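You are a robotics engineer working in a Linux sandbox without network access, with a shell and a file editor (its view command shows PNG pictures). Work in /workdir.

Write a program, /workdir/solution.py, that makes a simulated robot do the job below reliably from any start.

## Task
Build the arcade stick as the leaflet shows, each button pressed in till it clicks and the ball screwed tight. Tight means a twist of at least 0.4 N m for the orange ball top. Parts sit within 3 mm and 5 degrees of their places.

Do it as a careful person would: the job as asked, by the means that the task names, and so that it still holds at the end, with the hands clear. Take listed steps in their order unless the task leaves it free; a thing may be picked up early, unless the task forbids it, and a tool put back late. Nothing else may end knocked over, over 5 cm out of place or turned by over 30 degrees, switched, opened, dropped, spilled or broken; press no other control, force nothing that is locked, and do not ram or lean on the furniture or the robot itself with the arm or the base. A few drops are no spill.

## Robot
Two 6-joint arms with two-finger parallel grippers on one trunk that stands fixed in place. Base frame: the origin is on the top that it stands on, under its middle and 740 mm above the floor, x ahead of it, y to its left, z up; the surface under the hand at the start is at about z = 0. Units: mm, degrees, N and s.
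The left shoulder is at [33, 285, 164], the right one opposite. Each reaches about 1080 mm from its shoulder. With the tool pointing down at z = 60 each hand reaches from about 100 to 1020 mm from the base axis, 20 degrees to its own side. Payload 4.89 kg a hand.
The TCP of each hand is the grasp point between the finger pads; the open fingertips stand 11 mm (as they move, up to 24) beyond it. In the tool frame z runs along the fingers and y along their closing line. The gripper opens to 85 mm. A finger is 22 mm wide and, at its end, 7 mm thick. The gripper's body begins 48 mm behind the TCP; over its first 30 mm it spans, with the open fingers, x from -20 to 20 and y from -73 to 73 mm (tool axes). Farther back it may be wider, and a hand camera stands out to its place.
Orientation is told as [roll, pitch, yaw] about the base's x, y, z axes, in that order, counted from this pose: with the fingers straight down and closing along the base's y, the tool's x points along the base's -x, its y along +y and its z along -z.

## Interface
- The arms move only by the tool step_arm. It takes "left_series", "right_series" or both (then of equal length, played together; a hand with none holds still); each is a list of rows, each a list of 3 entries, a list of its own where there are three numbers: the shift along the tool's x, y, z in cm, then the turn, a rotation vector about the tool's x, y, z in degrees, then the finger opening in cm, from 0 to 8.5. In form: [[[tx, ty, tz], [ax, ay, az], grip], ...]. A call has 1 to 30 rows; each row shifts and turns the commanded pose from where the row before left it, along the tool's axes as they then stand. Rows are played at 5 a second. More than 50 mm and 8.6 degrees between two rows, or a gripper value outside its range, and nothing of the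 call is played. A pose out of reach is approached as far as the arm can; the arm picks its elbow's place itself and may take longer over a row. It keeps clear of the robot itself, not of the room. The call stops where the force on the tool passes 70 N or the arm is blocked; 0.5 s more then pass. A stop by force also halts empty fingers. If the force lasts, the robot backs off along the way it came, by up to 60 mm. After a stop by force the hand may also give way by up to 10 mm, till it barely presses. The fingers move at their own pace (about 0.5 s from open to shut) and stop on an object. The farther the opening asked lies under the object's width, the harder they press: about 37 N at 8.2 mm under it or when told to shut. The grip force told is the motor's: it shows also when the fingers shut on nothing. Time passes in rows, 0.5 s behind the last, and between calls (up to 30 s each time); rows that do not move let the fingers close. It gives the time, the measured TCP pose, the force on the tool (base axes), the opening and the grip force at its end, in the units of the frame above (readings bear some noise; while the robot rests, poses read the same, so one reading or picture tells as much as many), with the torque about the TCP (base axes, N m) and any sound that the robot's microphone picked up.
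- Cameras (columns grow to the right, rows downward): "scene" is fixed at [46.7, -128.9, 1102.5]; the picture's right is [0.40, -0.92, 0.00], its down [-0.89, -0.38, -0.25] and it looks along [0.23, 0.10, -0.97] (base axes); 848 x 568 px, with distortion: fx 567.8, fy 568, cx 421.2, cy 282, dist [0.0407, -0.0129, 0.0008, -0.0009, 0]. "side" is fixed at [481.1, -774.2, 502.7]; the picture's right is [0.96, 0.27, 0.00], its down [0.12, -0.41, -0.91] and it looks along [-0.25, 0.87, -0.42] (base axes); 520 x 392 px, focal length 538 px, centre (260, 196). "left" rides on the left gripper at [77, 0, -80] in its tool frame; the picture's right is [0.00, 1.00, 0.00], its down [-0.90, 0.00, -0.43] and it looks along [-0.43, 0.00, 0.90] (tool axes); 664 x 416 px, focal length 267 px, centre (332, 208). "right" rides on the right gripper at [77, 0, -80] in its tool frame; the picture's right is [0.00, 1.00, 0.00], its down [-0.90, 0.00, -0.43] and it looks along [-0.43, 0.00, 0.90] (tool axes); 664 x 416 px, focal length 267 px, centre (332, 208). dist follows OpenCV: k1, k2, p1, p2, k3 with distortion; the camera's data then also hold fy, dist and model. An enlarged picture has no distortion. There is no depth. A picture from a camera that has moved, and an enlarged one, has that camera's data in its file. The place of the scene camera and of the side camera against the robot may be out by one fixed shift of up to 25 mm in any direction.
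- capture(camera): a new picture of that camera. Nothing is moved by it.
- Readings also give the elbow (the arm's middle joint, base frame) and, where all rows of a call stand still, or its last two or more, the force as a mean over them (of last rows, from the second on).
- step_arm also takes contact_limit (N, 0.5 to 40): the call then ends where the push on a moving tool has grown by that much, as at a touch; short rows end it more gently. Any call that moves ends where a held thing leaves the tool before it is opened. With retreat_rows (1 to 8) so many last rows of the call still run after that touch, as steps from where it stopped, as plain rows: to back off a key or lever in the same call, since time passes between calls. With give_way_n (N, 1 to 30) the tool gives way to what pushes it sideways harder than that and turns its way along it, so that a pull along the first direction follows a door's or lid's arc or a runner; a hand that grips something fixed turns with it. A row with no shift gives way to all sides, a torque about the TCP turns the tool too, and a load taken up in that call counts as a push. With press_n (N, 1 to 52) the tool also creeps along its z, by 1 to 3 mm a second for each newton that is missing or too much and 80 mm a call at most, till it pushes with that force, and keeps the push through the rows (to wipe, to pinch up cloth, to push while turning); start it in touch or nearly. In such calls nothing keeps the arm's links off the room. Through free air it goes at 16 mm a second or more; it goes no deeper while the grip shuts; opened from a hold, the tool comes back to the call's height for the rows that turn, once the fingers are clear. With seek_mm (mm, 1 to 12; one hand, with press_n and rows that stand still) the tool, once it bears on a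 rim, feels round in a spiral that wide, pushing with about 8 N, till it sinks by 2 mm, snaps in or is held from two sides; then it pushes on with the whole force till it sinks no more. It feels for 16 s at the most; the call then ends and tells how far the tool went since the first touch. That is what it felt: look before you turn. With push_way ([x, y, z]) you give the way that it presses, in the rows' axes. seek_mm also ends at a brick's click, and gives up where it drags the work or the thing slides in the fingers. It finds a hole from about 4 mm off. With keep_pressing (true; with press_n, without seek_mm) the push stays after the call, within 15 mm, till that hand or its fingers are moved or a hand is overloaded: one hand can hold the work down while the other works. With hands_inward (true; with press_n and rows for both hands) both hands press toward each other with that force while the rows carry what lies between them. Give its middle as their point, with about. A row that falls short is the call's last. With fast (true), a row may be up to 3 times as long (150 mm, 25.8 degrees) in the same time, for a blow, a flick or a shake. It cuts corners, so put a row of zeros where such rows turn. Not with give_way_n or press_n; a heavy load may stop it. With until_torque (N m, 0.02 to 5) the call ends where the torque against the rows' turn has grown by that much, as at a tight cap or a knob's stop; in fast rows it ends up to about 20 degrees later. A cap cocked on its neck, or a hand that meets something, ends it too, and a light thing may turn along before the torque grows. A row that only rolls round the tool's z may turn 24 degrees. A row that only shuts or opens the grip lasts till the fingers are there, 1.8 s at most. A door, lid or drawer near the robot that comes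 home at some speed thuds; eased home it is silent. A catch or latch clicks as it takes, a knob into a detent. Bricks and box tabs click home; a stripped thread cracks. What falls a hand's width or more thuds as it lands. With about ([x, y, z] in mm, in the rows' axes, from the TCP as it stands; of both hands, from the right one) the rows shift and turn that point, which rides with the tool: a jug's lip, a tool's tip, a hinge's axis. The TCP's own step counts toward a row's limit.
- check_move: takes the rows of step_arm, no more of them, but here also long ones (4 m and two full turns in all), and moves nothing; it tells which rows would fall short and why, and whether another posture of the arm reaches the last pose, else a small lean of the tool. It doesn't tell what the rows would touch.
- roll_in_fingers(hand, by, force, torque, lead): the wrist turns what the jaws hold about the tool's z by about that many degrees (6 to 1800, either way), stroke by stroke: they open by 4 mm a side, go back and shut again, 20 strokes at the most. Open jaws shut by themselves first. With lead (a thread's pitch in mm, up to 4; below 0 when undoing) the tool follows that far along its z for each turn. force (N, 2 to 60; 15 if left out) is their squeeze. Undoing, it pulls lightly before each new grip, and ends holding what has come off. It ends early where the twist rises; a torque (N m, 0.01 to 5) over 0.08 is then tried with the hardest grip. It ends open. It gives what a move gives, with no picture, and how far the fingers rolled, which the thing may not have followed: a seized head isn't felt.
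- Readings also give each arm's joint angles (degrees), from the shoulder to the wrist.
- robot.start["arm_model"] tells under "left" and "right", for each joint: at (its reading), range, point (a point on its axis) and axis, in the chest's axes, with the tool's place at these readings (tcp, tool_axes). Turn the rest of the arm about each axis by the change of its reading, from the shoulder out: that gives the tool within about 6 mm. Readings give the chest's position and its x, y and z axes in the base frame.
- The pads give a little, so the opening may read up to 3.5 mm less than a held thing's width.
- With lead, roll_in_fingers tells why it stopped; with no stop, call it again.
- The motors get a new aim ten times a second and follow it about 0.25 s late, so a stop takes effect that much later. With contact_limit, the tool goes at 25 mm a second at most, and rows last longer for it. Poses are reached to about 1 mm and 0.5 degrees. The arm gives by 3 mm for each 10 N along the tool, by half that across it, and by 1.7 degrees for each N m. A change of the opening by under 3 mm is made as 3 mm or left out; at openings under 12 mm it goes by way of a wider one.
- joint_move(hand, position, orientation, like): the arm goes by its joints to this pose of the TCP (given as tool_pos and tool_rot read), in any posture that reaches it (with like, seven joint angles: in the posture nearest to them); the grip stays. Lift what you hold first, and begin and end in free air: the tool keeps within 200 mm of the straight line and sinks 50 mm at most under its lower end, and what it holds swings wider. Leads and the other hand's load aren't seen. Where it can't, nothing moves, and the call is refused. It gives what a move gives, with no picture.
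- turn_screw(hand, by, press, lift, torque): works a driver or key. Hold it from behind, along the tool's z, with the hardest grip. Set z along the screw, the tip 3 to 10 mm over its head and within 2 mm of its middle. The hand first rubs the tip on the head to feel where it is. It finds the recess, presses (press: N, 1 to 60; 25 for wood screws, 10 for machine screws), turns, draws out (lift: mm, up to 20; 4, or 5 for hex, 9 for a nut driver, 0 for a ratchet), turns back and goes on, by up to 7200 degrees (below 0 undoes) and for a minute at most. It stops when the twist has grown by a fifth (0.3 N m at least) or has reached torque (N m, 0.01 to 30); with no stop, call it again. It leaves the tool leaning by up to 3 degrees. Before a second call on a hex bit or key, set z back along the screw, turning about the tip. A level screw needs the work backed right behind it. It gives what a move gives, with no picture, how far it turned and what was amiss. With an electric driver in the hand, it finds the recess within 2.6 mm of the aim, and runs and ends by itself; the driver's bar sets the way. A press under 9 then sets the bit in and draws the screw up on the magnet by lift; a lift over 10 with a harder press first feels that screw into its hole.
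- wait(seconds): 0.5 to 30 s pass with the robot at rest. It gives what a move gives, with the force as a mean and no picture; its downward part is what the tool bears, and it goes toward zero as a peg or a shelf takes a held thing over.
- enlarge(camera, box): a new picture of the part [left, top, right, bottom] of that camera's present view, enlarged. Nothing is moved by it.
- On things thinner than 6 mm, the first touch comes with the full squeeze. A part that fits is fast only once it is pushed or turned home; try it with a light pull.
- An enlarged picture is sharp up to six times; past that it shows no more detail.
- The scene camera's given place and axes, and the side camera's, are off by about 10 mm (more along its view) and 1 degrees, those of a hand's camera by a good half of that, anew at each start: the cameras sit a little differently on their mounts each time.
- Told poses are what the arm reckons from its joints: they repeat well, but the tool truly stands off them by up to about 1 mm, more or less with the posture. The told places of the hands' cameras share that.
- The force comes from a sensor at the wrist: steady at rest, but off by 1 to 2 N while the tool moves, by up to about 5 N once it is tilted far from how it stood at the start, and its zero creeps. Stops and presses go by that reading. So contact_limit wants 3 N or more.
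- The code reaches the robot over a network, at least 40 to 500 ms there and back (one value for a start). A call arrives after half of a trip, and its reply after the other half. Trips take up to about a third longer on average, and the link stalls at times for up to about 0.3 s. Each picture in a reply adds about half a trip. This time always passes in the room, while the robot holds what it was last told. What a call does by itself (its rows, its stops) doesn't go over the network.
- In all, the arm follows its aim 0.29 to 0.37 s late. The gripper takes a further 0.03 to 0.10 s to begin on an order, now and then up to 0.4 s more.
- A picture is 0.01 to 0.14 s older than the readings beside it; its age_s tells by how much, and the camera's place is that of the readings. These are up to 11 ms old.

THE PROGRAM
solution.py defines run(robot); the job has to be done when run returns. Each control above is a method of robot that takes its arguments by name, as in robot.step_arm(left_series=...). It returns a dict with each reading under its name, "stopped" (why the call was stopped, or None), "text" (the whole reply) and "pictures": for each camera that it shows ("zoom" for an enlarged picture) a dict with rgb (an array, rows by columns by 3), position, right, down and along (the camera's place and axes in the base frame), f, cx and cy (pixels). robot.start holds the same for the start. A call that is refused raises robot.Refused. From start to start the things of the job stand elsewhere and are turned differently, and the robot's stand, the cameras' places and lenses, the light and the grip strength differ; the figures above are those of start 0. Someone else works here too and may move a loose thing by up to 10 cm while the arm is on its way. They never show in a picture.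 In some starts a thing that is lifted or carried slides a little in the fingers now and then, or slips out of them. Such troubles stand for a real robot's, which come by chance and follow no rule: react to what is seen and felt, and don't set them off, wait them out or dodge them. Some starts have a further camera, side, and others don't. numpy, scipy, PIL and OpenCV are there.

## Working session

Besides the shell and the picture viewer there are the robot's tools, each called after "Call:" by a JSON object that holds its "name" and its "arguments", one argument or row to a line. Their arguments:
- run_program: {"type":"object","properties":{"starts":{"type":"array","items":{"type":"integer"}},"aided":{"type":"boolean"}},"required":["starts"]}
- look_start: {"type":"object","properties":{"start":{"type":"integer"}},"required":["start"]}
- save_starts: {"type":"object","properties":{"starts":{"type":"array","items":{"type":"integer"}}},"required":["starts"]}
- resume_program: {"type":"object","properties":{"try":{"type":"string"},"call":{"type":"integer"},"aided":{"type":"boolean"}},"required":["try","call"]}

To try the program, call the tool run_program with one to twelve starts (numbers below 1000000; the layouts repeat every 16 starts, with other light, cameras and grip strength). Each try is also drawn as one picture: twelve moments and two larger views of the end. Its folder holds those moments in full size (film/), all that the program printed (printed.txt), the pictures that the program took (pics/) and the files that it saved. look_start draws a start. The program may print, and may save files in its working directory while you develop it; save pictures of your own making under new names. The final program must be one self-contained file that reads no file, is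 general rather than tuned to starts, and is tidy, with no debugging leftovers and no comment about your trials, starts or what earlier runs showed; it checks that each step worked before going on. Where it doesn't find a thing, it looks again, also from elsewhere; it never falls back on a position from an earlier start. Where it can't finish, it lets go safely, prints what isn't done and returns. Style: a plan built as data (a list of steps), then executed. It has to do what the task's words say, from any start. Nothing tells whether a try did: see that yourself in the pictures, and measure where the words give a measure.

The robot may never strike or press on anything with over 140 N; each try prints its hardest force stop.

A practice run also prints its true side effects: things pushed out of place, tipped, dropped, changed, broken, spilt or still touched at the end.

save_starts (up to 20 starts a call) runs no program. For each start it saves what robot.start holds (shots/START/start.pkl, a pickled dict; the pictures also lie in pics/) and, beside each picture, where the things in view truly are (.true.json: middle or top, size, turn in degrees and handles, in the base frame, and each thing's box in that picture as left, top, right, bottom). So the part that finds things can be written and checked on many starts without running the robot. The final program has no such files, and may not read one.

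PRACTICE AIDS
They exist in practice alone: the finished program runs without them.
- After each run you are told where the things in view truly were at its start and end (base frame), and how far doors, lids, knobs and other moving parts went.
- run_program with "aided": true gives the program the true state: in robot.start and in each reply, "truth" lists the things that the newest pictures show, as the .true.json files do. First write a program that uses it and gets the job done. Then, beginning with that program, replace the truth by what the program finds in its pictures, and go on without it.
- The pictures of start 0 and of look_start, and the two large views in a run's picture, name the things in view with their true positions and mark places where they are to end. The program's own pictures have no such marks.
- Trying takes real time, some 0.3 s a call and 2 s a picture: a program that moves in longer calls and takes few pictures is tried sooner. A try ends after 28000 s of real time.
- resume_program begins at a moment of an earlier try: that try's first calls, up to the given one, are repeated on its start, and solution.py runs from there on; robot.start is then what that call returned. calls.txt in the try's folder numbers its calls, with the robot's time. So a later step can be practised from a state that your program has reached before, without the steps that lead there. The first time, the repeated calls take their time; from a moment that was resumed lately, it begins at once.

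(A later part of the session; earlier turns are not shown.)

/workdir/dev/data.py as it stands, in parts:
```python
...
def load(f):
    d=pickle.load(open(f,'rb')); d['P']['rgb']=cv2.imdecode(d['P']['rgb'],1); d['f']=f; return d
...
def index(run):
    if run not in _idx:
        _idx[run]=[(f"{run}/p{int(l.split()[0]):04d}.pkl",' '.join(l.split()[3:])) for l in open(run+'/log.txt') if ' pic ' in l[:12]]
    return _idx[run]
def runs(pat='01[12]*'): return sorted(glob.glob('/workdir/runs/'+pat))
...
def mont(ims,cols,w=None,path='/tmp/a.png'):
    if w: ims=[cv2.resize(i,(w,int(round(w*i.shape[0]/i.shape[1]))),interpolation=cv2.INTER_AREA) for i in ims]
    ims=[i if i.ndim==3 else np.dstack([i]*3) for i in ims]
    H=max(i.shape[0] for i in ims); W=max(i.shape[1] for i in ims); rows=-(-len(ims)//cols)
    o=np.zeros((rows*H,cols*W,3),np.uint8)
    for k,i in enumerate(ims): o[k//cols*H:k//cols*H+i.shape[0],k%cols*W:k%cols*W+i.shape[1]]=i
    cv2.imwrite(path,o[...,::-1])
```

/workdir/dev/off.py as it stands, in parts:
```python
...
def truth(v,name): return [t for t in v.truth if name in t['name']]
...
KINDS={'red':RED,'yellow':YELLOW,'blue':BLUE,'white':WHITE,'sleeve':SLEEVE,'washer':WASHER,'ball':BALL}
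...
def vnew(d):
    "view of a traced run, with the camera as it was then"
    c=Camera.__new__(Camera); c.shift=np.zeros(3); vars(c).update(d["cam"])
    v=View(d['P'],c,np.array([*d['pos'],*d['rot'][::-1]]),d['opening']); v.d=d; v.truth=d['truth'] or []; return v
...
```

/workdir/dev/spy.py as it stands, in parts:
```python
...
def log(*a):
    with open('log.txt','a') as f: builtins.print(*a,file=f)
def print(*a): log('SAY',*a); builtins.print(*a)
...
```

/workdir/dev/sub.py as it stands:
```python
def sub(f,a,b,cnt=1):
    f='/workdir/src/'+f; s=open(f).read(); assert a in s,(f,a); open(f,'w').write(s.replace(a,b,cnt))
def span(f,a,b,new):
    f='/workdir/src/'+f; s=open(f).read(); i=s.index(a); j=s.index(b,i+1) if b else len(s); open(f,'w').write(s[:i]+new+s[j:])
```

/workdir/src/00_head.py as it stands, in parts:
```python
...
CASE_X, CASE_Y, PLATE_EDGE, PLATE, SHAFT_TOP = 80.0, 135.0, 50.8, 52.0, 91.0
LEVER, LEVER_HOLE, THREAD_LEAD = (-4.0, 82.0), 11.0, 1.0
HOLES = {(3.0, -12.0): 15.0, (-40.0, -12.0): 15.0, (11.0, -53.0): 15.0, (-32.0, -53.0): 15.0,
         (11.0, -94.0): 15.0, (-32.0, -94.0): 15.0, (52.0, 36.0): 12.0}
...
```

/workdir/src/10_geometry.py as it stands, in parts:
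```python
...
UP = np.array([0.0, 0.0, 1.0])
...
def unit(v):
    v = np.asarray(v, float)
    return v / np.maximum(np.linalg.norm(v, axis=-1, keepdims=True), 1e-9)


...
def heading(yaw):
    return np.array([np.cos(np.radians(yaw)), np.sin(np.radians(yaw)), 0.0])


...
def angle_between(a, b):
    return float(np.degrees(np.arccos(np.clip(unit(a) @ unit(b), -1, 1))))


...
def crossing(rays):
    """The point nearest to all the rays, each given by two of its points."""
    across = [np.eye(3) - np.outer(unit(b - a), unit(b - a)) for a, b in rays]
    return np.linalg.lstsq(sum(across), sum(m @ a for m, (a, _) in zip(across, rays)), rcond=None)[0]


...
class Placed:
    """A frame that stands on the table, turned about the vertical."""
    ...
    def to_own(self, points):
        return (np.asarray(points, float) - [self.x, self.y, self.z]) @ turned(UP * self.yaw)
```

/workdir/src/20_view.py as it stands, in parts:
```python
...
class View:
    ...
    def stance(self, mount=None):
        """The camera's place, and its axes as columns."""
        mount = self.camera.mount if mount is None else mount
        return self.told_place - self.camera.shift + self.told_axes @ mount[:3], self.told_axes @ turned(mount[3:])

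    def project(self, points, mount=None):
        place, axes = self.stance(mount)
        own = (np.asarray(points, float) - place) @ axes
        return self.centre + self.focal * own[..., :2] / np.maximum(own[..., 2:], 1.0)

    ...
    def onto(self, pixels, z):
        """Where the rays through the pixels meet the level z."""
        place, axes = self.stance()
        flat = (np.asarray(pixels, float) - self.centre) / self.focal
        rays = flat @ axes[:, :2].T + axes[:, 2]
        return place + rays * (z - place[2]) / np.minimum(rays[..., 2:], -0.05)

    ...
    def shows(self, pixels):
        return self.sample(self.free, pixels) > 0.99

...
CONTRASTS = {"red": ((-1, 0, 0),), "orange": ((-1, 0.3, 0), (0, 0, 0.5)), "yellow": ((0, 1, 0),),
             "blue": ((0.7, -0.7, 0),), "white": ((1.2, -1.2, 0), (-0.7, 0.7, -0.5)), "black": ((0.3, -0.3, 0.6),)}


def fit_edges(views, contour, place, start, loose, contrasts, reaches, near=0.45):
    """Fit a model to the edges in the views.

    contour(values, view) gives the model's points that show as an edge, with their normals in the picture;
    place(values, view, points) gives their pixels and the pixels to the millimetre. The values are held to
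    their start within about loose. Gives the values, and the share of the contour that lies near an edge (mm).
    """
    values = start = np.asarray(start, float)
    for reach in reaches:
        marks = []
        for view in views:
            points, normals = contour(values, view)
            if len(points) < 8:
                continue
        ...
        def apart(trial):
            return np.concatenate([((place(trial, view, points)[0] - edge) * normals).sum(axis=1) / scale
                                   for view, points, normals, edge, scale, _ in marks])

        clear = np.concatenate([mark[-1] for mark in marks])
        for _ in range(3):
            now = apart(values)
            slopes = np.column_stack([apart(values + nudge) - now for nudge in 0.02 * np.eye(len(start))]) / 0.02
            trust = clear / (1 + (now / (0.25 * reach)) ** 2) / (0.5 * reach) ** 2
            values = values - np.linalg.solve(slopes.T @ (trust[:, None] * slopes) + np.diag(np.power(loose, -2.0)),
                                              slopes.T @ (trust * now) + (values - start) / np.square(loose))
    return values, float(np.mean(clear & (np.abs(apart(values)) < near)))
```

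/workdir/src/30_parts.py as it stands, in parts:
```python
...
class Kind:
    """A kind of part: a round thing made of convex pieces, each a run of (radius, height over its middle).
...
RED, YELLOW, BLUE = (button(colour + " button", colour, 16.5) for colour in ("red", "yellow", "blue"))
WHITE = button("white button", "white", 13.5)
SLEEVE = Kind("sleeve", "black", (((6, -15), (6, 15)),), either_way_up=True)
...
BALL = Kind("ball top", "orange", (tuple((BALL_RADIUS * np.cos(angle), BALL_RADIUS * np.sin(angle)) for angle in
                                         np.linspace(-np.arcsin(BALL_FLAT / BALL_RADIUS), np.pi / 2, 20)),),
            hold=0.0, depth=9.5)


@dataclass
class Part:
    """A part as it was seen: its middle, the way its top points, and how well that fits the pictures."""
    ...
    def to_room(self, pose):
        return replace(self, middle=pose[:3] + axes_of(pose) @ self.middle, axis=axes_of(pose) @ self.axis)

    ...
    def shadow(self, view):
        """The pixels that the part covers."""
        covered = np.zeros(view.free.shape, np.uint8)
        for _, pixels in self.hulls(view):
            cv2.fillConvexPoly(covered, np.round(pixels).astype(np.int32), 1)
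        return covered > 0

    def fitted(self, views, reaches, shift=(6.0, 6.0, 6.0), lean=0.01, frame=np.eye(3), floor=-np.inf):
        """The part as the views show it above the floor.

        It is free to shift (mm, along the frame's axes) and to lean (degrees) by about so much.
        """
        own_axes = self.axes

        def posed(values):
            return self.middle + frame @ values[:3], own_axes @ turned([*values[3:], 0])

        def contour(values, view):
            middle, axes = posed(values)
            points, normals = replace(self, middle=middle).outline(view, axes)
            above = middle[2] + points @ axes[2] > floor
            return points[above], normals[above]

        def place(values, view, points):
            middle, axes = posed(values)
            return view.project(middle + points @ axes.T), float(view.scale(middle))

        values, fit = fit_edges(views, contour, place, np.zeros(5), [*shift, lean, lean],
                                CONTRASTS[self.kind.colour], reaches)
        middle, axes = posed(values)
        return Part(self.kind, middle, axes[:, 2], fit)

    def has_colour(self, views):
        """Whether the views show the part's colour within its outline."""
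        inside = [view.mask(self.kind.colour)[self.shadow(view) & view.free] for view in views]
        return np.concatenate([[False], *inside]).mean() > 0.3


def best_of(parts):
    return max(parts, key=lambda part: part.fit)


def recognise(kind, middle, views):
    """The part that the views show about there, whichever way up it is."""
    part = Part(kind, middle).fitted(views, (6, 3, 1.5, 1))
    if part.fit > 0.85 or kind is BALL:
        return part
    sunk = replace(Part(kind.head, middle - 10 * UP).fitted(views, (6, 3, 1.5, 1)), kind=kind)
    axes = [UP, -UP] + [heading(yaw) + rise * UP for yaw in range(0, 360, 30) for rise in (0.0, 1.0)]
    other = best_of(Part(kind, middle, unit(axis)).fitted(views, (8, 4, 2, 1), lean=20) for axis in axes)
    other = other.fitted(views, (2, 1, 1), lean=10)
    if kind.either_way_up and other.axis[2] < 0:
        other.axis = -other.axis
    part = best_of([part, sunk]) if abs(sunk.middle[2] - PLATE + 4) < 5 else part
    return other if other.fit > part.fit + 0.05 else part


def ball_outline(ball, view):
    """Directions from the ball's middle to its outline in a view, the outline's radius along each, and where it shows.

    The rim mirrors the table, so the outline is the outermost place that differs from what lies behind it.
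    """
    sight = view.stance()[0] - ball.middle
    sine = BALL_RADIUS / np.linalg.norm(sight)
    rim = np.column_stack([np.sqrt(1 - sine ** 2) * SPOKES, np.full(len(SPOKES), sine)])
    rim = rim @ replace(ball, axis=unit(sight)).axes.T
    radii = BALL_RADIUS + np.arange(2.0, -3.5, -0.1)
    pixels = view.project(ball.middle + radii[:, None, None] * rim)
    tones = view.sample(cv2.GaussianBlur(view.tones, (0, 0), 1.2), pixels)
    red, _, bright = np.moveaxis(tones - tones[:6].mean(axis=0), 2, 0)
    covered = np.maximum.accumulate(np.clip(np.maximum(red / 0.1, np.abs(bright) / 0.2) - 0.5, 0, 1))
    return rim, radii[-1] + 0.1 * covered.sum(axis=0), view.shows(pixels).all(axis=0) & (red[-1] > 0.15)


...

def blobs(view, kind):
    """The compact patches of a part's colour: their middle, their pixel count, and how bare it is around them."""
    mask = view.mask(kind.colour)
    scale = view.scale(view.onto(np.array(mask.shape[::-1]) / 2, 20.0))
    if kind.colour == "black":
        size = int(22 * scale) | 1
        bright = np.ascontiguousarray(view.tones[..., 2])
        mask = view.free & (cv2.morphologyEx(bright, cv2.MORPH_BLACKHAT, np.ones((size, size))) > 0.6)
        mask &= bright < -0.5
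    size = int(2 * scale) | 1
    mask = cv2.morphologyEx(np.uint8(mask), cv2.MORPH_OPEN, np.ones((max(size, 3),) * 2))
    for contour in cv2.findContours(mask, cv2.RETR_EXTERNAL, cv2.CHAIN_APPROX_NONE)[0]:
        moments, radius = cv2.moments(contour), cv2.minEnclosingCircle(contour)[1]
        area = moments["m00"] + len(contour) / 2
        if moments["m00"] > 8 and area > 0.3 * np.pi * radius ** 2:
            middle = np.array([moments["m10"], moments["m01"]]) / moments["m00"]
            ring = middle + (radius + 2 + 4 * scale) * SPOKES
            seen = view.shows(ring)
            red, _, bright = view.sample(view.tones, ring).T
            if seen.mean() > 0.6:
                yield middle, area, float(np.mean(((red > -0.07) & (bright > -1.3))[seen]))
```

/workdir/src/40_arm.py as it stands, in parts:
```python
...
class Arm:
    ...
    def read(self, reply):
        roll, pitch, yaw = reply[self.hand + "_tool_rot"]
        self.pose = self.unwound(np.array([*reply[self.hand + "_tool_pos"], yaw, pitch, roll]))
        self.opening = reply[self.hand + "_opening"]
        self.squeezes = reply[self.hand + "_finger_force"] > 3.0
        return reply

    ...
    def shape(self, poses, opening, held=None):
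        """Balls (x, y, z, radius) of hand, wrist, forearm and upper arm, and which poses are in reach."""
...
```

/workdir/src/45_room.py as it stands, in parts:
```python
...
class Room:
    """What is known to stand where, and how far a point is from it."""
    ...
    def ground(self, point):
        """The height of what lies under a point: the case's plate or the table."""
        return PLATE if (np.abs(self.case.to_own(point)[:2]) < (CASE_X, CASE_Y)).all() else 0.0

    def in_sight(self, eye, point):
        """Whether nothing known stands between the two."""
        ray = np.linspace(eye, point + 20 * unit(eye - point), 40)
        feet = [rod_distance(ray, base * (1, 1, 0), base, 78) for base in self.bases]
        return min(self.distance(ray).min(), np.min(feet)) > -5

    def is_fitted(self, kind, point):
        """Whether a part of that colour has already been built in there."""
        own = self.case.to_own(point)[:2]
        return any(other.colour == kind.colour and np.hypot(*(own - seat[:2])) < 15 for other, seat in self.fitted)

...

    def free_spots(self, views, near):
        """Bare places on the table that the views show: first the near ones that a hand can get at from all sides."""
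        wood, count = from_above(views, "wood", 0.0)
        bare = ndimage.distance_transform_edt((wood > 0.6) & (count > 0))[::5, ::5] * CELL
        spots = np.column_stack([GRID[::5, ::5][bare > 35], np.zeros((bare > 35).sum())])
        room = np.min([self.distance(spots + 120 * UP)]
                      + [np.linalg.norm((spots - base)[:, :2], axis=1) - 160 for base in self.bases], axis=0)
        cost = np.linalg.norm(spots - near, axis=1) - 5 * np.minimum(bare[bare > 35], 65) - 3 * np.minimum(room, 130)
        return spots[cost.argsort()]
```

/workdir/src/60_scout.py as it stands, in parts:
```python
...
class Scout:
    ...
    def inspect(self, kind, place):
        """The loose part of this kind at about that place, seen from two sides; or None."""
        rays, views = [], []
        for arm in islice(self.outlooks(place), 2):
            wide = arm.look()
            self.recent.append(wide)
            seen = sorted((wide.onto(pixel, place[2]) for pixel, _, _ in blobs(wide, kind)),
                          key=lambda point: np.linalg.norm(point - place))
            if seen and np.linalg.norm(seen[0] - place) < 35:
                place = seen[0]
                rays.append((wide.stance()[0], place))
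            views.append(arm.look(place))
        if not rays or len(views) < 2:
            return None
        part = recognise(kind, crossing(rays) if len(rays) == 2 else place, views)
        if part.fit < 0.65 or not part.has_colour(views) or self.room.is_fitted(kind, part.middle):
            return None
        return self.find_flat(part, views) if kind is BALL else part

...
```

View /tmp/a.png

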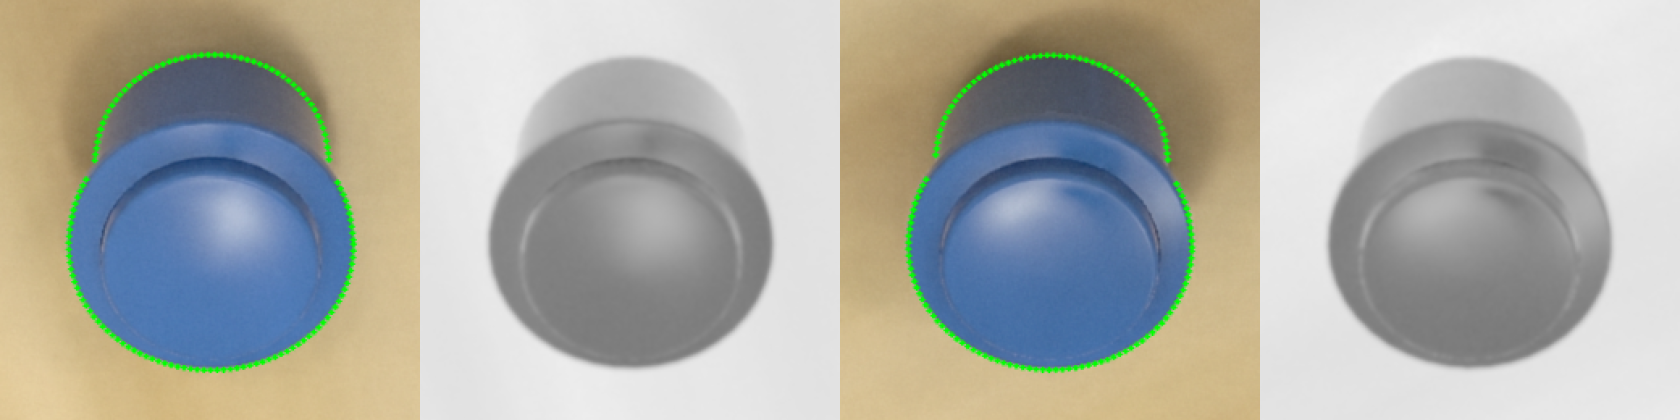

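```bash
cd /workdir && python3 - <<'E'
exec(open('dev/sub.py').read())
# per-view allowance in the score
sub('20_view.py','def fit_edges(views, contour, place, start, loose, contrasts, reaches, near=0.45):','def fit_edges(views, contour, place, start, loose, contrasts, reaches, near=0.45, play=0.0):')
sub('20_view.py','''their start within about loose. Gives the values, and the share of the contour that lies near an edge (mm).''','''their start within about loose. Gives the values, and the share of the contour that lies near an edge, once
    each view has been shifted by up to play (both in mm).''')
sub('20_view.py','''    return values, float(np.mean(clear & (np.abs(apart(values)) < near)))''','''    misses = np.split(apart(values), np.cumsum([len(mark[1]) for mark in marks])[:-1])
    for miss, (_, _, normals, *_) in zip(misses, marks):
        miss -= normals @ np.clip(np.linalg.pinv(normals) @ np.clip(miss, -1, 1), -play, play)
    return values, float(np.mean(clear & (np.abs(np.concatenate(misses)) < near)))''')
sub('30_parts.py','''                                CONTRASTS[self.kind.colour], reaches)''','''                                CONTRASTS[self.kind.colour], reaches, play=0.5 * (len(views) > 1))''')
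sub('20_view.py','''"white": ((1.2, -1.2, 0), (-0.7, 0.7, -0.5)), "black": ((0.3, -0.3, 0.6),)}''','''"white": ((1.2, -1.2, 0), (-0.7, 0.7, -0.5)),
             "black": ((0.3, -0.3, 0.6), (-1.5, 1.0, 0.6))}''')
# recognise: ground aware, more starts
span('30_parts.py','def recognise(','def ball_outline(','''def recognise(kind, middle, views, ground):
    """The part that the views show about there, whichever way up it is; on the case it may lie in a hole."""
    part = Part(kind, middle).fitted(views, (6, 3, 1.5, 1))
    if part.fit > 0.85 or kind is BALL:
        return part
    floor = ground - 1 if ground else -np.inf
    axes = [UP, -UP] + [heading(yaw) + rise * UP for yaw in range(0, 360, 30) for rise in (0.0, 1.0, -1.0)]
    other = best_of(Part(kind, middle, unit(axis)).fitted(views, (8, 4, 2, 1), lean=20, floor=floor) for axis in axes)
    other = other.fitted(views, (2, 1, 1), lean=10, floor=floor)
    if kind.either_way_up and other.axis[2] < 0:
        other.axis = -other.axis
    sunk = replace(Part(kind.head, middle - 10 * UP).fitted(views, (6, 3, 1.5, 1)), kind=kind)
    part = best_of([part, sunk]) if abs(sunk.middle[2] - PLATE + 4) < 5 else part
    return other if other.fit > part.fit + 0.05 else part


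''')
sub('60_scout.py','recognise(kind, crossing(rays) if len(rays) == 2 else place, views)','recognise(kind, crossing(rays) if len(rays) == 2 else place, views, self.room.ground(place))')
E
cat dev/sub.py; sed -n '/^def recognise/,/^def ball_outline/p' src/30_parts.py | tail -5
cat > /tmp/t5.py <<'E'
exec(open('/workdir/dev/off.py').read())
import re,collections
from multiprocessing import Pool
K={k.name:k for k in KINDS.values()}
jobs=[]
for r in runs('03[45]*'):
    z=[];seen=collections.Counter()
    for l in open(r+'/log.txt'):
        m=re.match(r'\s+(\d+) pic . inspectZ',l)
        if m: z.append(int(m[1]))
        m=re.match(r'# recognise  -> <(.*?) \[(.*?)\] ax\[(.*?)\] fit(.*)>',l)
        if m and float(m[4])<0.9:
            p=np.array(m[2].split(),float); key=(m[1],*np.round(p[:2]/25)); seen[key]+=1
            if seen[key]<=2: jobs.append((r,z[-2:],m[1],p,float(m[4]),m[3]))
def f(j):
    r,z,k,p,old,ax=j; V=[vnew(load(f'{r}/p{n:04d}.pkl')) for n in z]; cy={'108':85,'32':85,'109':35,'111':35}.get(r.split('start')[1],-15)
    g=PLATE if abs(p[0]-300)<80 and abs(p[1]-cy)<135 and p[2]>40 else 0
    q=recognise(K[k],p,V,g); w=k.split()[0]
    T=[t for t in V[-1].truth if w in t['name'] and np.linalg.norm(np.array(t['centre'])-p)<25]
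    return f"{r[-12:]} {z[0]} {k} old {old} new {q.fit:.2f} col {int(q.has_colour(V))} z{q.middle[2]:.0f} tilt {q.tilt:.0f} "+(f"TRUE tilt {T[0]['tilt']} err {np.linalg.norm(q.middle-T[0]['centre']):.1f}" if T else '')
with Pool(2) as P: print(*P.map(f,jobs),sep='\n')
E
time python3 /tmp/t5.py | sed 's/_start/ /; s/ button//'
```

```text
def sub(f,a,b,cnt=1):
    f='/workdir/src/'+f; s=open(f).read(); assert a in s,(f,a); open(f,'w').write(s.replace(a,b,cnt))
def span(f,a,b,new):
    f='/workdir/src/'+f; s=open(f).read(); i=s.index(a); j=s.index(b,i+1) if b else len(s); open(f,'w').write(s[:i]+new+s[j:])
    part = best_of([part, sunk]) if abs(sunk.middle[2] - PLATE + 4) < 5 else part
    return other if other.fit > part.fit + 0.05 else part


def ball_outline(ball, view):
034 101 353 white old 0.34 new 0.33 col 1 z29 tilt 0 
034 103 123 yellow old 0.76 new 0.99 col 1 z15 tilt 0 
034 103 165 yellow old 0.77 new 0.99 col 1 z16 tilt 0 
034 103 295 blue old 0.72 new 0.96 col 1 z15 tilt 0 
034 103 337 white old 0.37 new 0.38 col 1 z25 tilt 143 
034 103 345 white old 0.83 new 1.00 col 1 z15 tilt 0 
034 103 387 sleeve old 0.1 new 0.35 col 0 z14 tilt 0 
034 103 433 washer old 0.83 new 1.00 col 1 z23 tilt 0 
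034 104 317 white old 0.36 new 0.37 col 1 z25 tilt 147 
034 106 81 red old 0.84 new 0.99 col 1 z15 tilt 0 
034 106 392 white old 0.33 new 0.39 col 1 z25 tilt 145 
034 106 400 white old 0.8 new 1.00 col 1 z15 tilt 0 
034 106 524 ball top old 0.86 new 0.98 col 1 z15 tilt 0 
034 107 313 white old 0.37 new 0.39 col 1 z25 tilt 144 
034 109 319 white old 0.38 new 0.41 col 1 z25 tilt 143 
034 109 454 ball top old 0.83 new 0.98 col 1 z16 tilt 0 
034 110 563 ball top old 0.88 new 0.90 col 1 z17 tilt 0 
034 111 251 blue old 0.67 new 0.70 col 1 z15 tilt 0 
034 111 425 ball top old 0.89 new 0.99 col 1 z16 tilt 0 
035 108 357 blue old 0.8 new 0.95 col 1 z16 tilt 83 TRUE tilt 84 err 0.7
035 108 428 white old 0.3 new 0.31 col 1 z30 tilt 0 
035 108 479 sleeve old 0.83 new 1.00 col 1 z15 tilt 0 TRUE tilt 0 err 0.6
035 108 523 sleeve old 0.24 new 0.27 col 0 z49 tilt 59 
035 108 531 sleeve old 0.19 new 0.21 col 1 z89 tilt 31 
035 108 539 sleeve old 0.32 new 0.49 col 0 z17 tilt 89 
035 108 560 sleeve old 0.24 new 0.33 col 1 z67 tilt 29 
035 108 568 sleeve old 0.23 new 0.33 col 0 z59 tilt 65 
035 108 576 sleeve old 0.28 new 0.33 col 1 z94 tilt 33 
035 108 599 sleeve old 0.35 new 0.51 col 1 z24 tilt 30 
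035 108 607 sleeve old 0.46 new 0.44 col 1 z55 tilt 50 
035 108 615 sleeve old 0.28 new 0.30 col 1 z71 tilt 49 
035 108 638 sleeve old 0.45 new 0.56 col 1 z11 tilt 90 
035 108 646 sleeve old 0.5 new 0.54 col 1 z9 tilt 90 
035 108 654 sleeve old 0.5 new 0.55 col 1 z10 tilt 89 
035 108 671 sleeve old 0.47 new 0.36 col 0 z57 tilt 59 
035 108 679 sleeve old 0.31 new 0.49 col 1 z51 tilt 89 
035 108 687 sleeve old 0.74 new 0.85 col 1 z63 tilt 0 TRUE tilt 0 err 3.9
035 108 874 ball top old 0.87 new 0.97 col 1 z17 tilt 0 TRUE tilt 34 err 1.2
/035 32 38 red old 0.81 new 0.99 col 1 z15 tilt 0 TRUE tilt 0 err 1.4
/035 32 80 red old 0.81 new 0.99 col 1 z16 tilt 0 TRUE tilt 0 err 0.9
/035 32 122 yellow old 0.82 new 0.99 col 1 z15 tilt 0 TRUE tilt 0 err 0.8
/035 32 166 yellow old 0.88 new 0.99 col 1 z15 tilt 0 TRUE tilt 0 err 1.4
/035 32 208 yellow old 0.83 new 0.99 col 1 z68 tilt 0 TRUE tilt 0 err 1.3
/035 32 251 blue old 0.78 new 0.99 col 1 z16 tilt 0 TRUE tilt 0 err 1.2
/035 32 366 blue old 0.77 new 0.99 col 1 z16 tilt 0 TRUE tilt 0 err 0.7
/035 32 408 blue old 0.74 new 0.99 col 1 z16 tilt 0 TRUE tilt 0 err 1.1
/035 32 450 blue old 0.87 new 0.90 col 1 z66 tilt 179 TRUE tilt 180 err 0.9
/035 32 477 blue old 0.67 new 0.83 col 1 z16 tilt 81 TRUE tilt 84 err 0.7
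/035 32 520 blue old 0.77 new 0.99 col 1 z16 tilt 0 TRUE tilt 0 err 1.0
/035 32 562 white old 0.89 new 0.99 col 1 z16 tilt 0 TRUE tilt 0 err 1.1
/035 32 604 sleeve old 0.79 new 0.81 col 1 z14 tilt 0 TRUE tilt 0 err 1.8
/035 32 648 sleeve old 0.25 new 0.30 col 1 z59 tilt 54 
/035 32 656 sleeve old 0.2 new 0.35 col 0 z30 tilt 30 
/035 32 664 sleeve old 0.32 new 0.88 col 0 z47 tilt 73 
/035 32 687 sleeve old 0.21 new 0.34 col 0 z98 tilt 45 
/035 32 695 sleeve old 0.36 new 0.44 col 1 z29 tilt 30 
/035 32 726 sleeve old 0.21 new 0.36 col 1 z91 tilt 30 
/035 32 734 sleeve old 0.26 new 0.43 col 1 z98 tilt 47 
/035 32 742 sleeve old 0.51 new 0.55 col 0 z12 tilt 31 
/035 32 763 sleeve old 0.35 new 0.55 col 1 z25 tilt 32 
/035 32 797 sleeve old 0.35 new 0.51 col 1 z45 tilt 39 TRUE tilt 90 err 21.4
/035 32 813 sleeve old 0.29 new 0.26 col 1 z66 tilt 35 
/035 32 842 sleeve old 0.39 new 0.52 col 1 z53 tilt 88 
/035 32 850 sleeve old 0.18 new 0.40 col 1 z20 tilt 88 
/035 32 871 sleeve old 0.17 new 0.32 col 0 z68 tilt 26 
/035 32 879 sleeve old 0.43 new 0.50 col 1 z44 tilt 56 
/035 32 908 sleeve old 0.08 new 0.26 col 0 z16 tilt 89 
/035 32 916 sleeve old 0.34 new 0.40 col 1 z-7 tilt 35 
/035 32 924 sleeve old 0.31 new 0.29 col 1 z-5 tilt 51 
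/035 32 941 sleeve old 0.35 new 0.38 col 1 z14 tilt 52 
/035 32 980 sleeve old 0.21 new 0.15 col 0 z65 tilt 0 
/035 32 988 sleeve old 0.43 new 0.75 col 0 z43 tilt 60 
/035 32 1027 sleeve old 0.21 new 0.34 col 1 z86 tilt 58 
/035 32 1035 sleeve old 0.49 new 0.47 col 0 z14 tilt 33 
/035 32 1056 sleeve old 0.34 new 0.45 col 1 z-8 tilt 36 
/035 32 1064 sleeve old 0.46 new 0.50 col 1 z8 tilt 90 
/035 32 1080 sleeve old 0.42 new 0.44 col 1 z10 tilt 90 
/035 32 1105 sleeve old 0.45 new 0.49 col 1 z66 tilt 41 TRUE tilt 90 err 22.8
/035 32 1152 sleeve old 0.44 new 0.43 col 1 z47 tilt 58 
/035 32 1175 sleeve old 0.45 new 0.52 col 1 z9 tilt 90 
/035 32 1183 sleeve old 0.31 new 0.37 col 0 z-10 tilt 90 
/035 32 1191 sleeve old 0.46 new 0.70 col 0 z49 tilt 82 
/035 32 1212 sleeve old 0.33 new 0.40 col 1 z10 tilt 8 
/035 32 1220 sleeve old 0.21 new 0.31 col 0 z13 tilt 22 
/035 32 1228 sleeve old 0.31 new 0.31 col 0 z-5 tilt 42 
/035 32 1245 sleeve old 0.48 new 0.48 col 1 z8 tilt 39 
/035 32 1261 sleeve old 0.29 new 0.41 col 0 z33 tilt 28 
/035 32 1284 sleeve old 0.34 new 0.43 col 1 z28 tilt 30 
/035 32 1323 sleeve old 0.46 new 0.47 col 1 z5 tilt 90 
/035 32 1331 sleeve old 0.54 new 0.55 col 1 z8 tilt 89 
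/035 32 1360 sleeve old 0.36 new 0.57 col 1 z24 tilt 33 
/035 32 1368 sleeve old 0.29 new 0.31 col 0 z9 tilt 30 
/035 32 1392 sleeve old 0.31 new 0.34 col 0 z80 tilt 34 
/035 32 1400 sleeve old 0.17 new 1.00 col 1 z45 tilt 72 
/035 32 1408 sleeve old 0.29 new 1.00 col 1 z46 tilt 67 
/035 32 1472 sleeve old 0.28 new 0.42 col 0 z54 tilt 70 
/035 32 1511 sleeve old 0.21 new 0.35 col 1 z17 tilt 86 
/035 32 1519 sleeve old 0.3 new 0.36 col 1 z37 tilt 0 
/035 32 1536 sleeve old 0.41 new 0.39 col 0 z29 tilt 0 
/035 32 1544 sleeve old 0.34 new 0.35 col 0 z3 tilt 15 
/035 32 1552 sleeve old 0.33 new 0.41 col 0 z-5 tilt 8 
/035 32 1577 sleeve old 0.3 new 0.37 col 0 z0 tilt 15 
/035 32 1585 sleeve old 0.37 new 0.39 col 0 z1 tilt 60 
/035 32 1593 sleeve old 0.32 new 0.44 col 0 z15 tilt 90 
/035 32 1670 sleeve old 0.45 new 0.60 col 0 z19 tilt 90 
/035 33 518 sleeve old 0.38 new 0.47 col 1 z43 tilt 41 
/035 33 534 sleeve old 0.49 new 0.53 col 1 z9 tilt 90 
/035 33 542 sleeve old 0.37 new 0.41 col 1 z-24 tilt 89 
/035 33 563 sleeve old 0.32 new 0.27 col 0 z50 tilt 54 
/035 33 571 sleeve old 0.39 new 0.41 col 0 z65 tilt 0 
/035 33 579 sleeve old 0.18 new 0.27 col 1 z63 tilt 32 
/035 33 599 sleeve old 0.23 new 0.54 col 0 z47 tilt 84 
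/035 33 607 sleeve old 0.45 new 0.36 col 1 z47 tilt 54 
/035 33 639 sleeve old 0.44 new 0.46 col 1 z9 tilt 90 
/035 33 690 sleeve old 0.35 new 0.40 col 1 z50 tilt 28 
/035 33 698 sleeve old 0.24 new 0.34 col 1 z50 tilt 76 
/035 33 719 sleeve old 0.22 new 0.38 col 0 z50 tilt 64 
/035 33 727 sleeve old 0.21 new 0.28 col 1 z58 tilt 11 
/035 33 735 sleeve old 0.49 new 0.51 col 0 z14 tilt 34 
/035 33 755 sleeve old 0.24 new 0.34 col 0 z50 tilt 83 
/035 33 765 sleeve old 0.35 new 0.46 col 1 z11 tilt 3 
/035 33 773 sleeve old 0.38 new 0.38 col 1 z2 tilt 41 
/035 33 795 sleeve old 0.44 new 0.47 col 1 z9 tilt 90 
/035 33 828 sleeve old 0.23 new 0.28 col 0 z53 tilt 7 
/035 33 836 sleeve old 0.27 new 0.44 col 0 z11 tilt 89 
/035 33 844 sleeve old 0.16 new 0.42 col 0 z29 tilt 33 
/035 33 865 sleeve old 0.5 new 0.57 col 0 z13 tilt 31 
/035 33 873 sleeve old 0.3 new 0.44 col 0 z26 tilt 31 
/035 33 919 sleeve old 0.39 new 0.40 col 1 z7 tilt 90 
/035 33 948 sleeve old 0.45 new 1.00 col 1 z50 tilt 59 
/035 33 980 sleeve old 0.22 new 0.29 col 1 z82 tilt 40 
/035 33 1001 sleeve old 0.36 new 0.43 col 1 z14 tilt 90 
/035 33 1009 sleeve old 0.31 new 0.32 col 1 z3 tilt 80 
/035 33 1037 sleeve old 0.3 new 0.51 col 1 z52 tilt 44 
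/035 33 1045 sleeve old 0.26 new 0.41 col 1 z59 tilt 27 TRUE tilt 90 err 9.7
/035 33 1084 sleeve old 0.43 new 0.28 col 0 z52 tilt 56 
/035 33 1092 sleeve old 0.43 new 1.00 col 1 z59 tilt 90 TRUE tilt 90 err 1.0
/035 33 1116 sleeve old 0.31 new 0.44 col 0 z25 tilt 30 
/035 33 1124 sleeve old 0.09 new 0.44 col 0 z8 tilt 45 
/035 33 1145 sleeve old 0.3 new 0.27 col 0 z52 tilt 55 
/035 33 1153 sleeve old 0.23 new 0.43 col 0 z10 tilt 87 
/035 33 1181 sleeve old 0.25 new 0.26 col 0 z80 tilt 50 
/035 33 1189 sleeve old 0.45 new 1.00 col 0 z45 tilt 68 
/035 33 1226 sleeve old 0.39 new 0.40 col 1 z9 tilt 90 
/035 33 1261 sleeve old 0.29 new 0.31 col 1 z12 tilt 85 
/035 33 1286 sleeve old 0.45 new 1.00 col 1 z49 tilt 57 
/035 33 1294 sleeve old 0.26 new 0.27 col 1 z75 tilt 45 
/035 33 1332 sleeve old 0.34 new 0.42 col 1 z-8 tilt 36 
/035 33 1354 sleeve old 0.36 new 0.36 col 1 z14 tilt 35 
/035 33 1362 sleeve old 0.29 new 0.35 col 0 z3 tilt 86 
/035 33 1370 sleeve old 0.27 new 0.36 col 0 z10 tilt 81 
/035 33 1391 sleeve old 0.39 new 0.43 col 1 z43 tilt 41 
/035 33 1399 sleeve old 0.44 new 0.45 col 1 z17 tilt 89 
/035 33 1411 sleeve old 0.34 new 0.38 col 1 z-29 tilt 51 
/035 33 1427 sleeve old 0.28 new 0.40 col 0 z13 tilt 40 
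/035 33 1435 sleeve old 0.31 new 0.35 col 1 z3 tilt 87 
/035 33 1465 sleeve old 0.46 new 0.56 col 0 z20 tilt 88 
/035 33 1473 sleeve old 0.38 new 0.47 col 1 z13 tilt 90 
/035 33 1481 sleeve old 0.34 new 0.37 col 1 z-7 tilt 37 
/035 33 1519 sleeve old 0.29 new 0.37 col 0 z-3 tilt 0 
/035 34 379 white old 0.33 new 0.33 col 1 z29 tilt 0 
/035 34 536 sleeve old 0.45 new 0.38 col 1 z51 tilt 54 
/035 34 544 sleeve old 0.29 new 0.35 col 1 z64 tilt 9 
/035 34 552 sleeve old 0.25 new 0.27 col 1 z70 tilt 16 
/035 34 573 sleeve old 0.15 new 0.36 col 1 z44 tilt 5 
/035 34 589 sleeve old 0.51 new 0.57 col 1 z8 tilt 89 
/035 34 597 sleeve old 0.24 new 0.33 col 0 z28 tilt 72 
/035 34 617 sleeve old 0.44 new 0.46 col 1 z9 tilt 90 
/035 35 322 blue old 0.45 new 0.91 col 1 z60 tilt 128 TRUE tilt 127 err 1.0
/035 35 338 blue old 0.45 new 0.98 col 1 z60 tilt 129 TRUE tilt 127 err 1.3
/035 35 812 blue old 0.38 new 1.00 col 1 z45 tilt 0 TRUE tilt 0 err 0.5
/035 35 820 blue old 0.22 new 0.23 col 1 z47 tilt 49 TRUE tilt 0 err 22.2
/035 41 166 yellow old 0.82 new 0.82 col 1 z15 tilt 0 TRUE tilt 0 err 0.5
/035 41 256 yellow old 0.89 new 0.98 col 1 z15 tilt 0 TRUE tilt 0 err 0.4
/035 41 455 blue old 0.77 new 0.87 col 1 z14 tilt 178 TRUE tilt 180 err 0.8
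/035 41 592 sleeve old 0.25 new 0.24 col 0 z62 tilt 57 
/035 41 600 sleeve old 0.2 new 0.31 col 1 z57 tilt 57 
/035 41 608 sleeve old 0.22 new 0.26 col 0 z61 tilt 0 
/035 41 673 sleeve old 0.6 new 0.81 col 1 z64 tilt 0 TRUE tilt 0 err 3.5
/035 41 681 sleeve old 0.25 new 0.29 col 0 z88 tilt 52 
/035 41 689 sleeve old 0.25 new 0.37 col 0 z53 tilt 52 
/035 41 711 sleeve old 0.3 new 0.32 col 1 z42 tilt 14 
/035 41 719 sleeve old 0.13 new 0.49 col 0 z12 tilt 32 
/035 41 748 sleeve old 0.44 new 0.47 col 1 z9 tilt 89 
/035 41 779 sleeve old 0.24 new 0.28 col 1 z23 tilt 69 
/035 41 805 sleeve old 0.44 new 0.45 col 1 z10 tilt 90 
/035 41 813 sleeve old 0.39 new 0.52 col 1 z45 tilt 52 
/035 41 821 sleeve old 0.31 new 0.32 col 0 z78 tilt 71 
/035 41 845 sleeve old 0.51 new 0.49 col 0 z13 tilt 34 
/035 41 853 sleeve old 0.08 new 0.47 col 0 z13 tilt 43 
/035 41 873 sleeve old 0.31 new 0.43 col 1 z64 tilt 52 TRUE tilt 0 err 18.0
/035 41 891 sleeve old 0.2 new 0.45 col 0 z49 tilt 51 
/035 41 935 sleeve old 0.26 new 0.53 col 1 z40 tilt 54 
/035 41 943 sleeve old 0.43 new 1.00 col 1 z44 tilt 63 TRUE tilt 0 err 27.9
/035 41 982 sleeve old 0.49 new 0.54 col 1 z9 tilt 89 
/035 41 990 sleeve old 0.52 new 0.52 col 1 z9 tilt 87 
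/035 41 1015 sleeve old 0.28 new 0.41 col 0 z-21 tilt 88 
/035 41 1023 sleeve old 0.42 new 0.42 col 1 z-9 tilt 35 
/035 41 1031 sleeve old 0.34 new 0.36 col 0 z2 tilt 86 
/035 41 1054 sleeve old 0.34 new 0.39 col 1 z8 tilt 14 
/035 41 1114 sleeve old 0.16 new 0.53 col 0 z43 tilt 52 
/035 41 1122 sleeve old 0.31 new 1.00 col 0 z43 tilt 68 
/035 41 1138 sleeve old 0.39 new 0.39 col 1 z50 tilt 67 
/035 41 1175 sleeve old 0.2 new 0.32 col 0 z48 tilt 87 
/035 41 1191 sleeve old 0.25 new 0.32 col 0 z50 tilt 63 
/035 41 1213 sleeve old 0.37 new 0.39 col 0 z55 tilt 29 
/035 41 1221 sleeve old 0.24 new 0.24 col 1 z62 tilt 58 
/035 41 1275 sleeve old 0.36 new 0.62 col 1 z44 tilt 69 
/035 41 1283 sleeve old 0.28 new 0.53 col 0 z12 tilt 89 
/035 41 1291 sleeve old 0.24 new 0.42 col 0 z51 tilt 21 
/035 41 1312 sleeve old 0.37 new 0.37 col 0 z7 tilt 74 
/035 41 1320 sleeve old 0.44 new 0.44 col 1 z9 tilt 90 
/035 41 1328 sleeve old 0.37 new 0.38 col 1 z9 tilt 90 
/035 41 1356 sleeve old 0.25 new 0.31 col 0 z55 tilt 43 
/035 41 1395 sleeve old 0.35 new 0.55 col 1 z17 tilt 86 
/035 41 1435 sleeve old 0.27 new 0.44 col 0 z42 tilt 53 
/035 41 1456 sleeve old 0.34 new 0.36 col 0 z-5 tilt 34 
/035 41 1464 sleeve old 0.24 new 0.37 col 0 z5 tilt 37 
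/035 41 1472 sleeve old 0.31 new 0.29 col 0 z-0 tilt 0 
/035 41 1495 sleeve old 0.47 new 0.55 col 1 z10 tilt 90 
/035 41 1505 sleeve old 0.39 new 0.38 col 1 z10 tilt 14 
/035 41 1513 sleeve old 0.34 new 0.30 col 0 z-2 tilt 0 
/035 41 1556 sleeve old 0.38 new 0.35 col 1 z-5 tilt 50 
real	0m59.226s
user	1m55.492s
sys	0m1.168s
```

```bash
cd /workdir && python3 - <<'E'
exec(open('dev/sub.py').read())
span('30_parts.py','def recognise(','def ball_outline(','''def recognise(kind, middle, views, ground):
    """The part that the views show about there, whichever way up it is; on the case it may lie in a hole."""
    part = Part(kind, middle).fitted(views, (6, 3, 1.5, 1))
    if part.fit > 0.9 or kind is BALL:
        return part
    sunk = replace(Part(kind.head, middle - 10 * UP).fitted(views, (6, 3, 1.5, 1)), kind=kind)
    part = best_of([part, sunk]) if abs(sunk.middle[2] - PLATE + 4) < 5 else part
    floor = ground - 2 if ground else -np.inf
    axes = [UP, -UP] + [heading(yaw) + rise * UP for yaw in range(0, 360, 30) for rise in (0.0, 1.0, -1.0)]
    others = [Part(kind, middle, unit(axis)).fitted(views, (8, 4, 2, 1), lean=20, floor=floor) for axis in axes]
    other = best_of(other for other in [part, *others] if other is part or other.middle[2] > ground + 0.5)
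    if other.fit < part.fit + 0.05:
        return part
    other = other.fitted(views, (2, 1, 1), lean=10, floor=floor)
    return replace(other, axis=-other.axis) if kind.either_way_up and other.axis[2] < 0 else other


''')
span('30_parts.py','def blobs(','    size = int(2 * scale) | 1','''def dark_patches(view, scale):
    """The pixels of small black things: far darker than the wood around them, or darker and browner than the plate."""
    red, blue, bright = cv2.split(view.tones)
    around = np.ones((int(22 * scale) | 1,) * 2)
    dark, brown = (cv2.morphologyEx(tone, cv2.MORPH_BLACKHAT, around) for tone in (bright, bright - 3 * red + 2 * blue))
    return view.free & (bright < -0.5) & np.where(blue > 0.15, (brown > 0.4) & (red < 0), (dark > 0.6) & (red < 0.1))


def blobs(view, kind, fixed):
    """Compact patches of a part's colour beside the fixed parts: middle, pixel count, and how bare it is around."""
    scale = view.scale(view.onto(np.array(view.free.shape[::-1]) / 2, 20.0))
    mask = dark_patches(view, scale) if kind.colour == "black" else view.mask(kind.colour)
    for part in fixed:
        if view.shows(view.project(part.middle[None]))[0]:
            mask &= ~ndimage.binary_dilation(part.shadow(view), iterations=2)
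''')
sub('30_parts.py','''            hold=0.0, depth=9.5)
''','''            hold=0.0, depth=9.5)
SHAFT = Kind("shaft", "black", (((LEVER_HOLE, 0),), ((4, 0), (4, SHAFT_TOP - PLATE))))
''')
span('45_room.py','    def is_fitted(','    def free_spots(','''    def fixed_parts(self):
        """The shaft, and the heads of the parts that have been built in."""
        seated = [(SHAFT, (*LEVER, PLATE)), *self.fitted]
        return [Part(kind if kind is SHAFT else kind.head, self.case.to_room(seat)) for kind, seat in seated]

    def is_fitted(self, point):
        """Whether a part has already been built in there."""
        return any(np.linalg.norm(self.case.to_own(point) - seat) < 8 for _, seat in self.fitted)

    def sightings(self, kind, views):
        """Where a loose part of this kind seems to be, each place with a measure of doubt."""
        for view in views:
            eye, axes = view.stance()
            for pixel, area, bare in blobs(view, kind, self.fixed_parts()):
                point = view.onto(pixel, PLATE + 12)
                if not self.ground(point):
                    point = view.onto(pixel, 18.0)
                odd = abs(np.log(area / view.scale(point) ** 2 * (unit(point - eye) @ axes[:, 2]) / kind.area))
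                if (odd < 0.9 and point[0] > -70 and (bare > 0.5 or self.ground(point))
                        and angle_between(eye - point, UP) < 58 and self.in_sight(eye, point)):
                    yield odd + 1 - bare + np.hypot(point[0] - self.case.x, point[1] - self.case.y) / 600, point

''')
sub('60_scout.py','blobs(wide, kind))','blobs(wide, kind, self.room.fixed_parts()))')
sub('60_scout.py','self.room.is_fitted(kind, part.middle)','self.room.is_fitted(part.middle)')
E
cat > /tmp/t6.py <<'E'
exec(open('/workdir/dev/off.py').read())
import re
class A: base=np.array([60,420,164.]); pose=np.zeros(6)
class B: base=np.array([60,-420,164.]); pose=np.zeros(6)
ims=[]
for s in (108,32,33,34,41):
    r=f'/workdir/runs/035_start{s}'; L=open(r+'/log.txt').read(); i=L.index('SAY DROP sleeve')
    c=Placed(*map(float,re.findall(r'fit_case  -> <(\S+) (\S+) (\S+)>',L[:i])[-1]))
    room=Room([A,B]); room.case=c; room.far_wall,room.left_wall=c.x+435,c.y+560
    room.leaflets=[Placed(*map(float,m)) for m in re.findall(r'<(\S+) (\S+) (\S+)>',re.search('learn_room.*',L)[0])]
    room.fitted=[(k,(*h,45.)) for k,h in zip((RED,RED,YELLOW,YELLOW,BLUE,BLUE,WHITE),HOLES)]
    F=[(int(m[0]),m[1]) for m in re.findall(r'\n  (\d+) pic . (at_seatW|surveyW)',L[i:])][:10]; out=[]; bad=[]
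    for n,t in F:
        v=vnew(load(f'{r}/p{n:04d}.pkl')); T=truth(v,'sleeve'); tp=np.array(T[0]['centre']) if T else np.full(3,9999)
        S=list(room.sightings(SLEEVE,[v])); g=[d for d,p in S if np.hypot(*(p-tp)[:2])<20]
        out.append(t[0]+(':%.1f'%min(g) if g else ':-' if T else ':x')); bad+=[(round(float(d),1),*np.round(p).astype(int).tolist()) for d,p in S if np.hypot(*(p-tp)[:2])>=20]
        if n==F[0][0] or n==F[3][0]:
            im=v.rgb.astype(np.uint8).copy(); im[dark_patches(v,v.scale(v.onto(np.array([332,208.]),20.)))]=(0,255,0); ims.append(im)
    print(s,*out,'false',len(bad),sorted(bad)[:5])
mont(ims,4,w=480)
E
python3 /tmp/t6.py
```

```text
108 a:1.5 a:1.4 s:- s:1.6 s:1.2 s:- s:1.2 s:1.3 s:1.6 s:- false 8 [(1.2, 400, -391, 18), (1.6, 287, -9, 64), (1.7, 399, -395, 18), (1.8, 284, -3, 64), (2.0, 371, -682, 18)]
32 a:1.3 a:- s:1.3 s:1.4 s:1.3 s:- s:1.2 s:- s:- s:- false 10 [(1.3, 286, -10, 64), (1.3, 395, -394, 18), (1.3, 402, -396, 18), (1.4, 490, 231, 18), (1.6, 369, -689, 18)]
33 a:1.3 a:1.5 s:1.3 s:- s:1.2 s:- s:1.0 s:1.3 s:1.3 s:- false 7 [(1.2, 403, -494, 18), (1.4, 288, -113, 64), (1.5, 230, 113, 18), (1.7, 368, 111, 18), (1.7, 372, -786, 18)]
34 a:1.5 a:1.4 s:- s:1.4 s:1.3 s:- s:1.5 s:1.2 s:1.5 s:- false 8 [(1.2, 231, 114, 18), (1.2, 326, 113, 18), (1.2, 408, -493, 18), (1.3, 372, 113, 18), (1.6, 288, -105, 64)]
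41 a:- a:- s:1.2 s:- s:0.9 s:- s:- s:- s:- s:- false 9 [(1.3, 288, -111, 64), (1.3, 375, -788, 18), (1.4, 406, -491, 18), (1.5, 412, -492, 18), (1.6, 229, 114, 18)]
```

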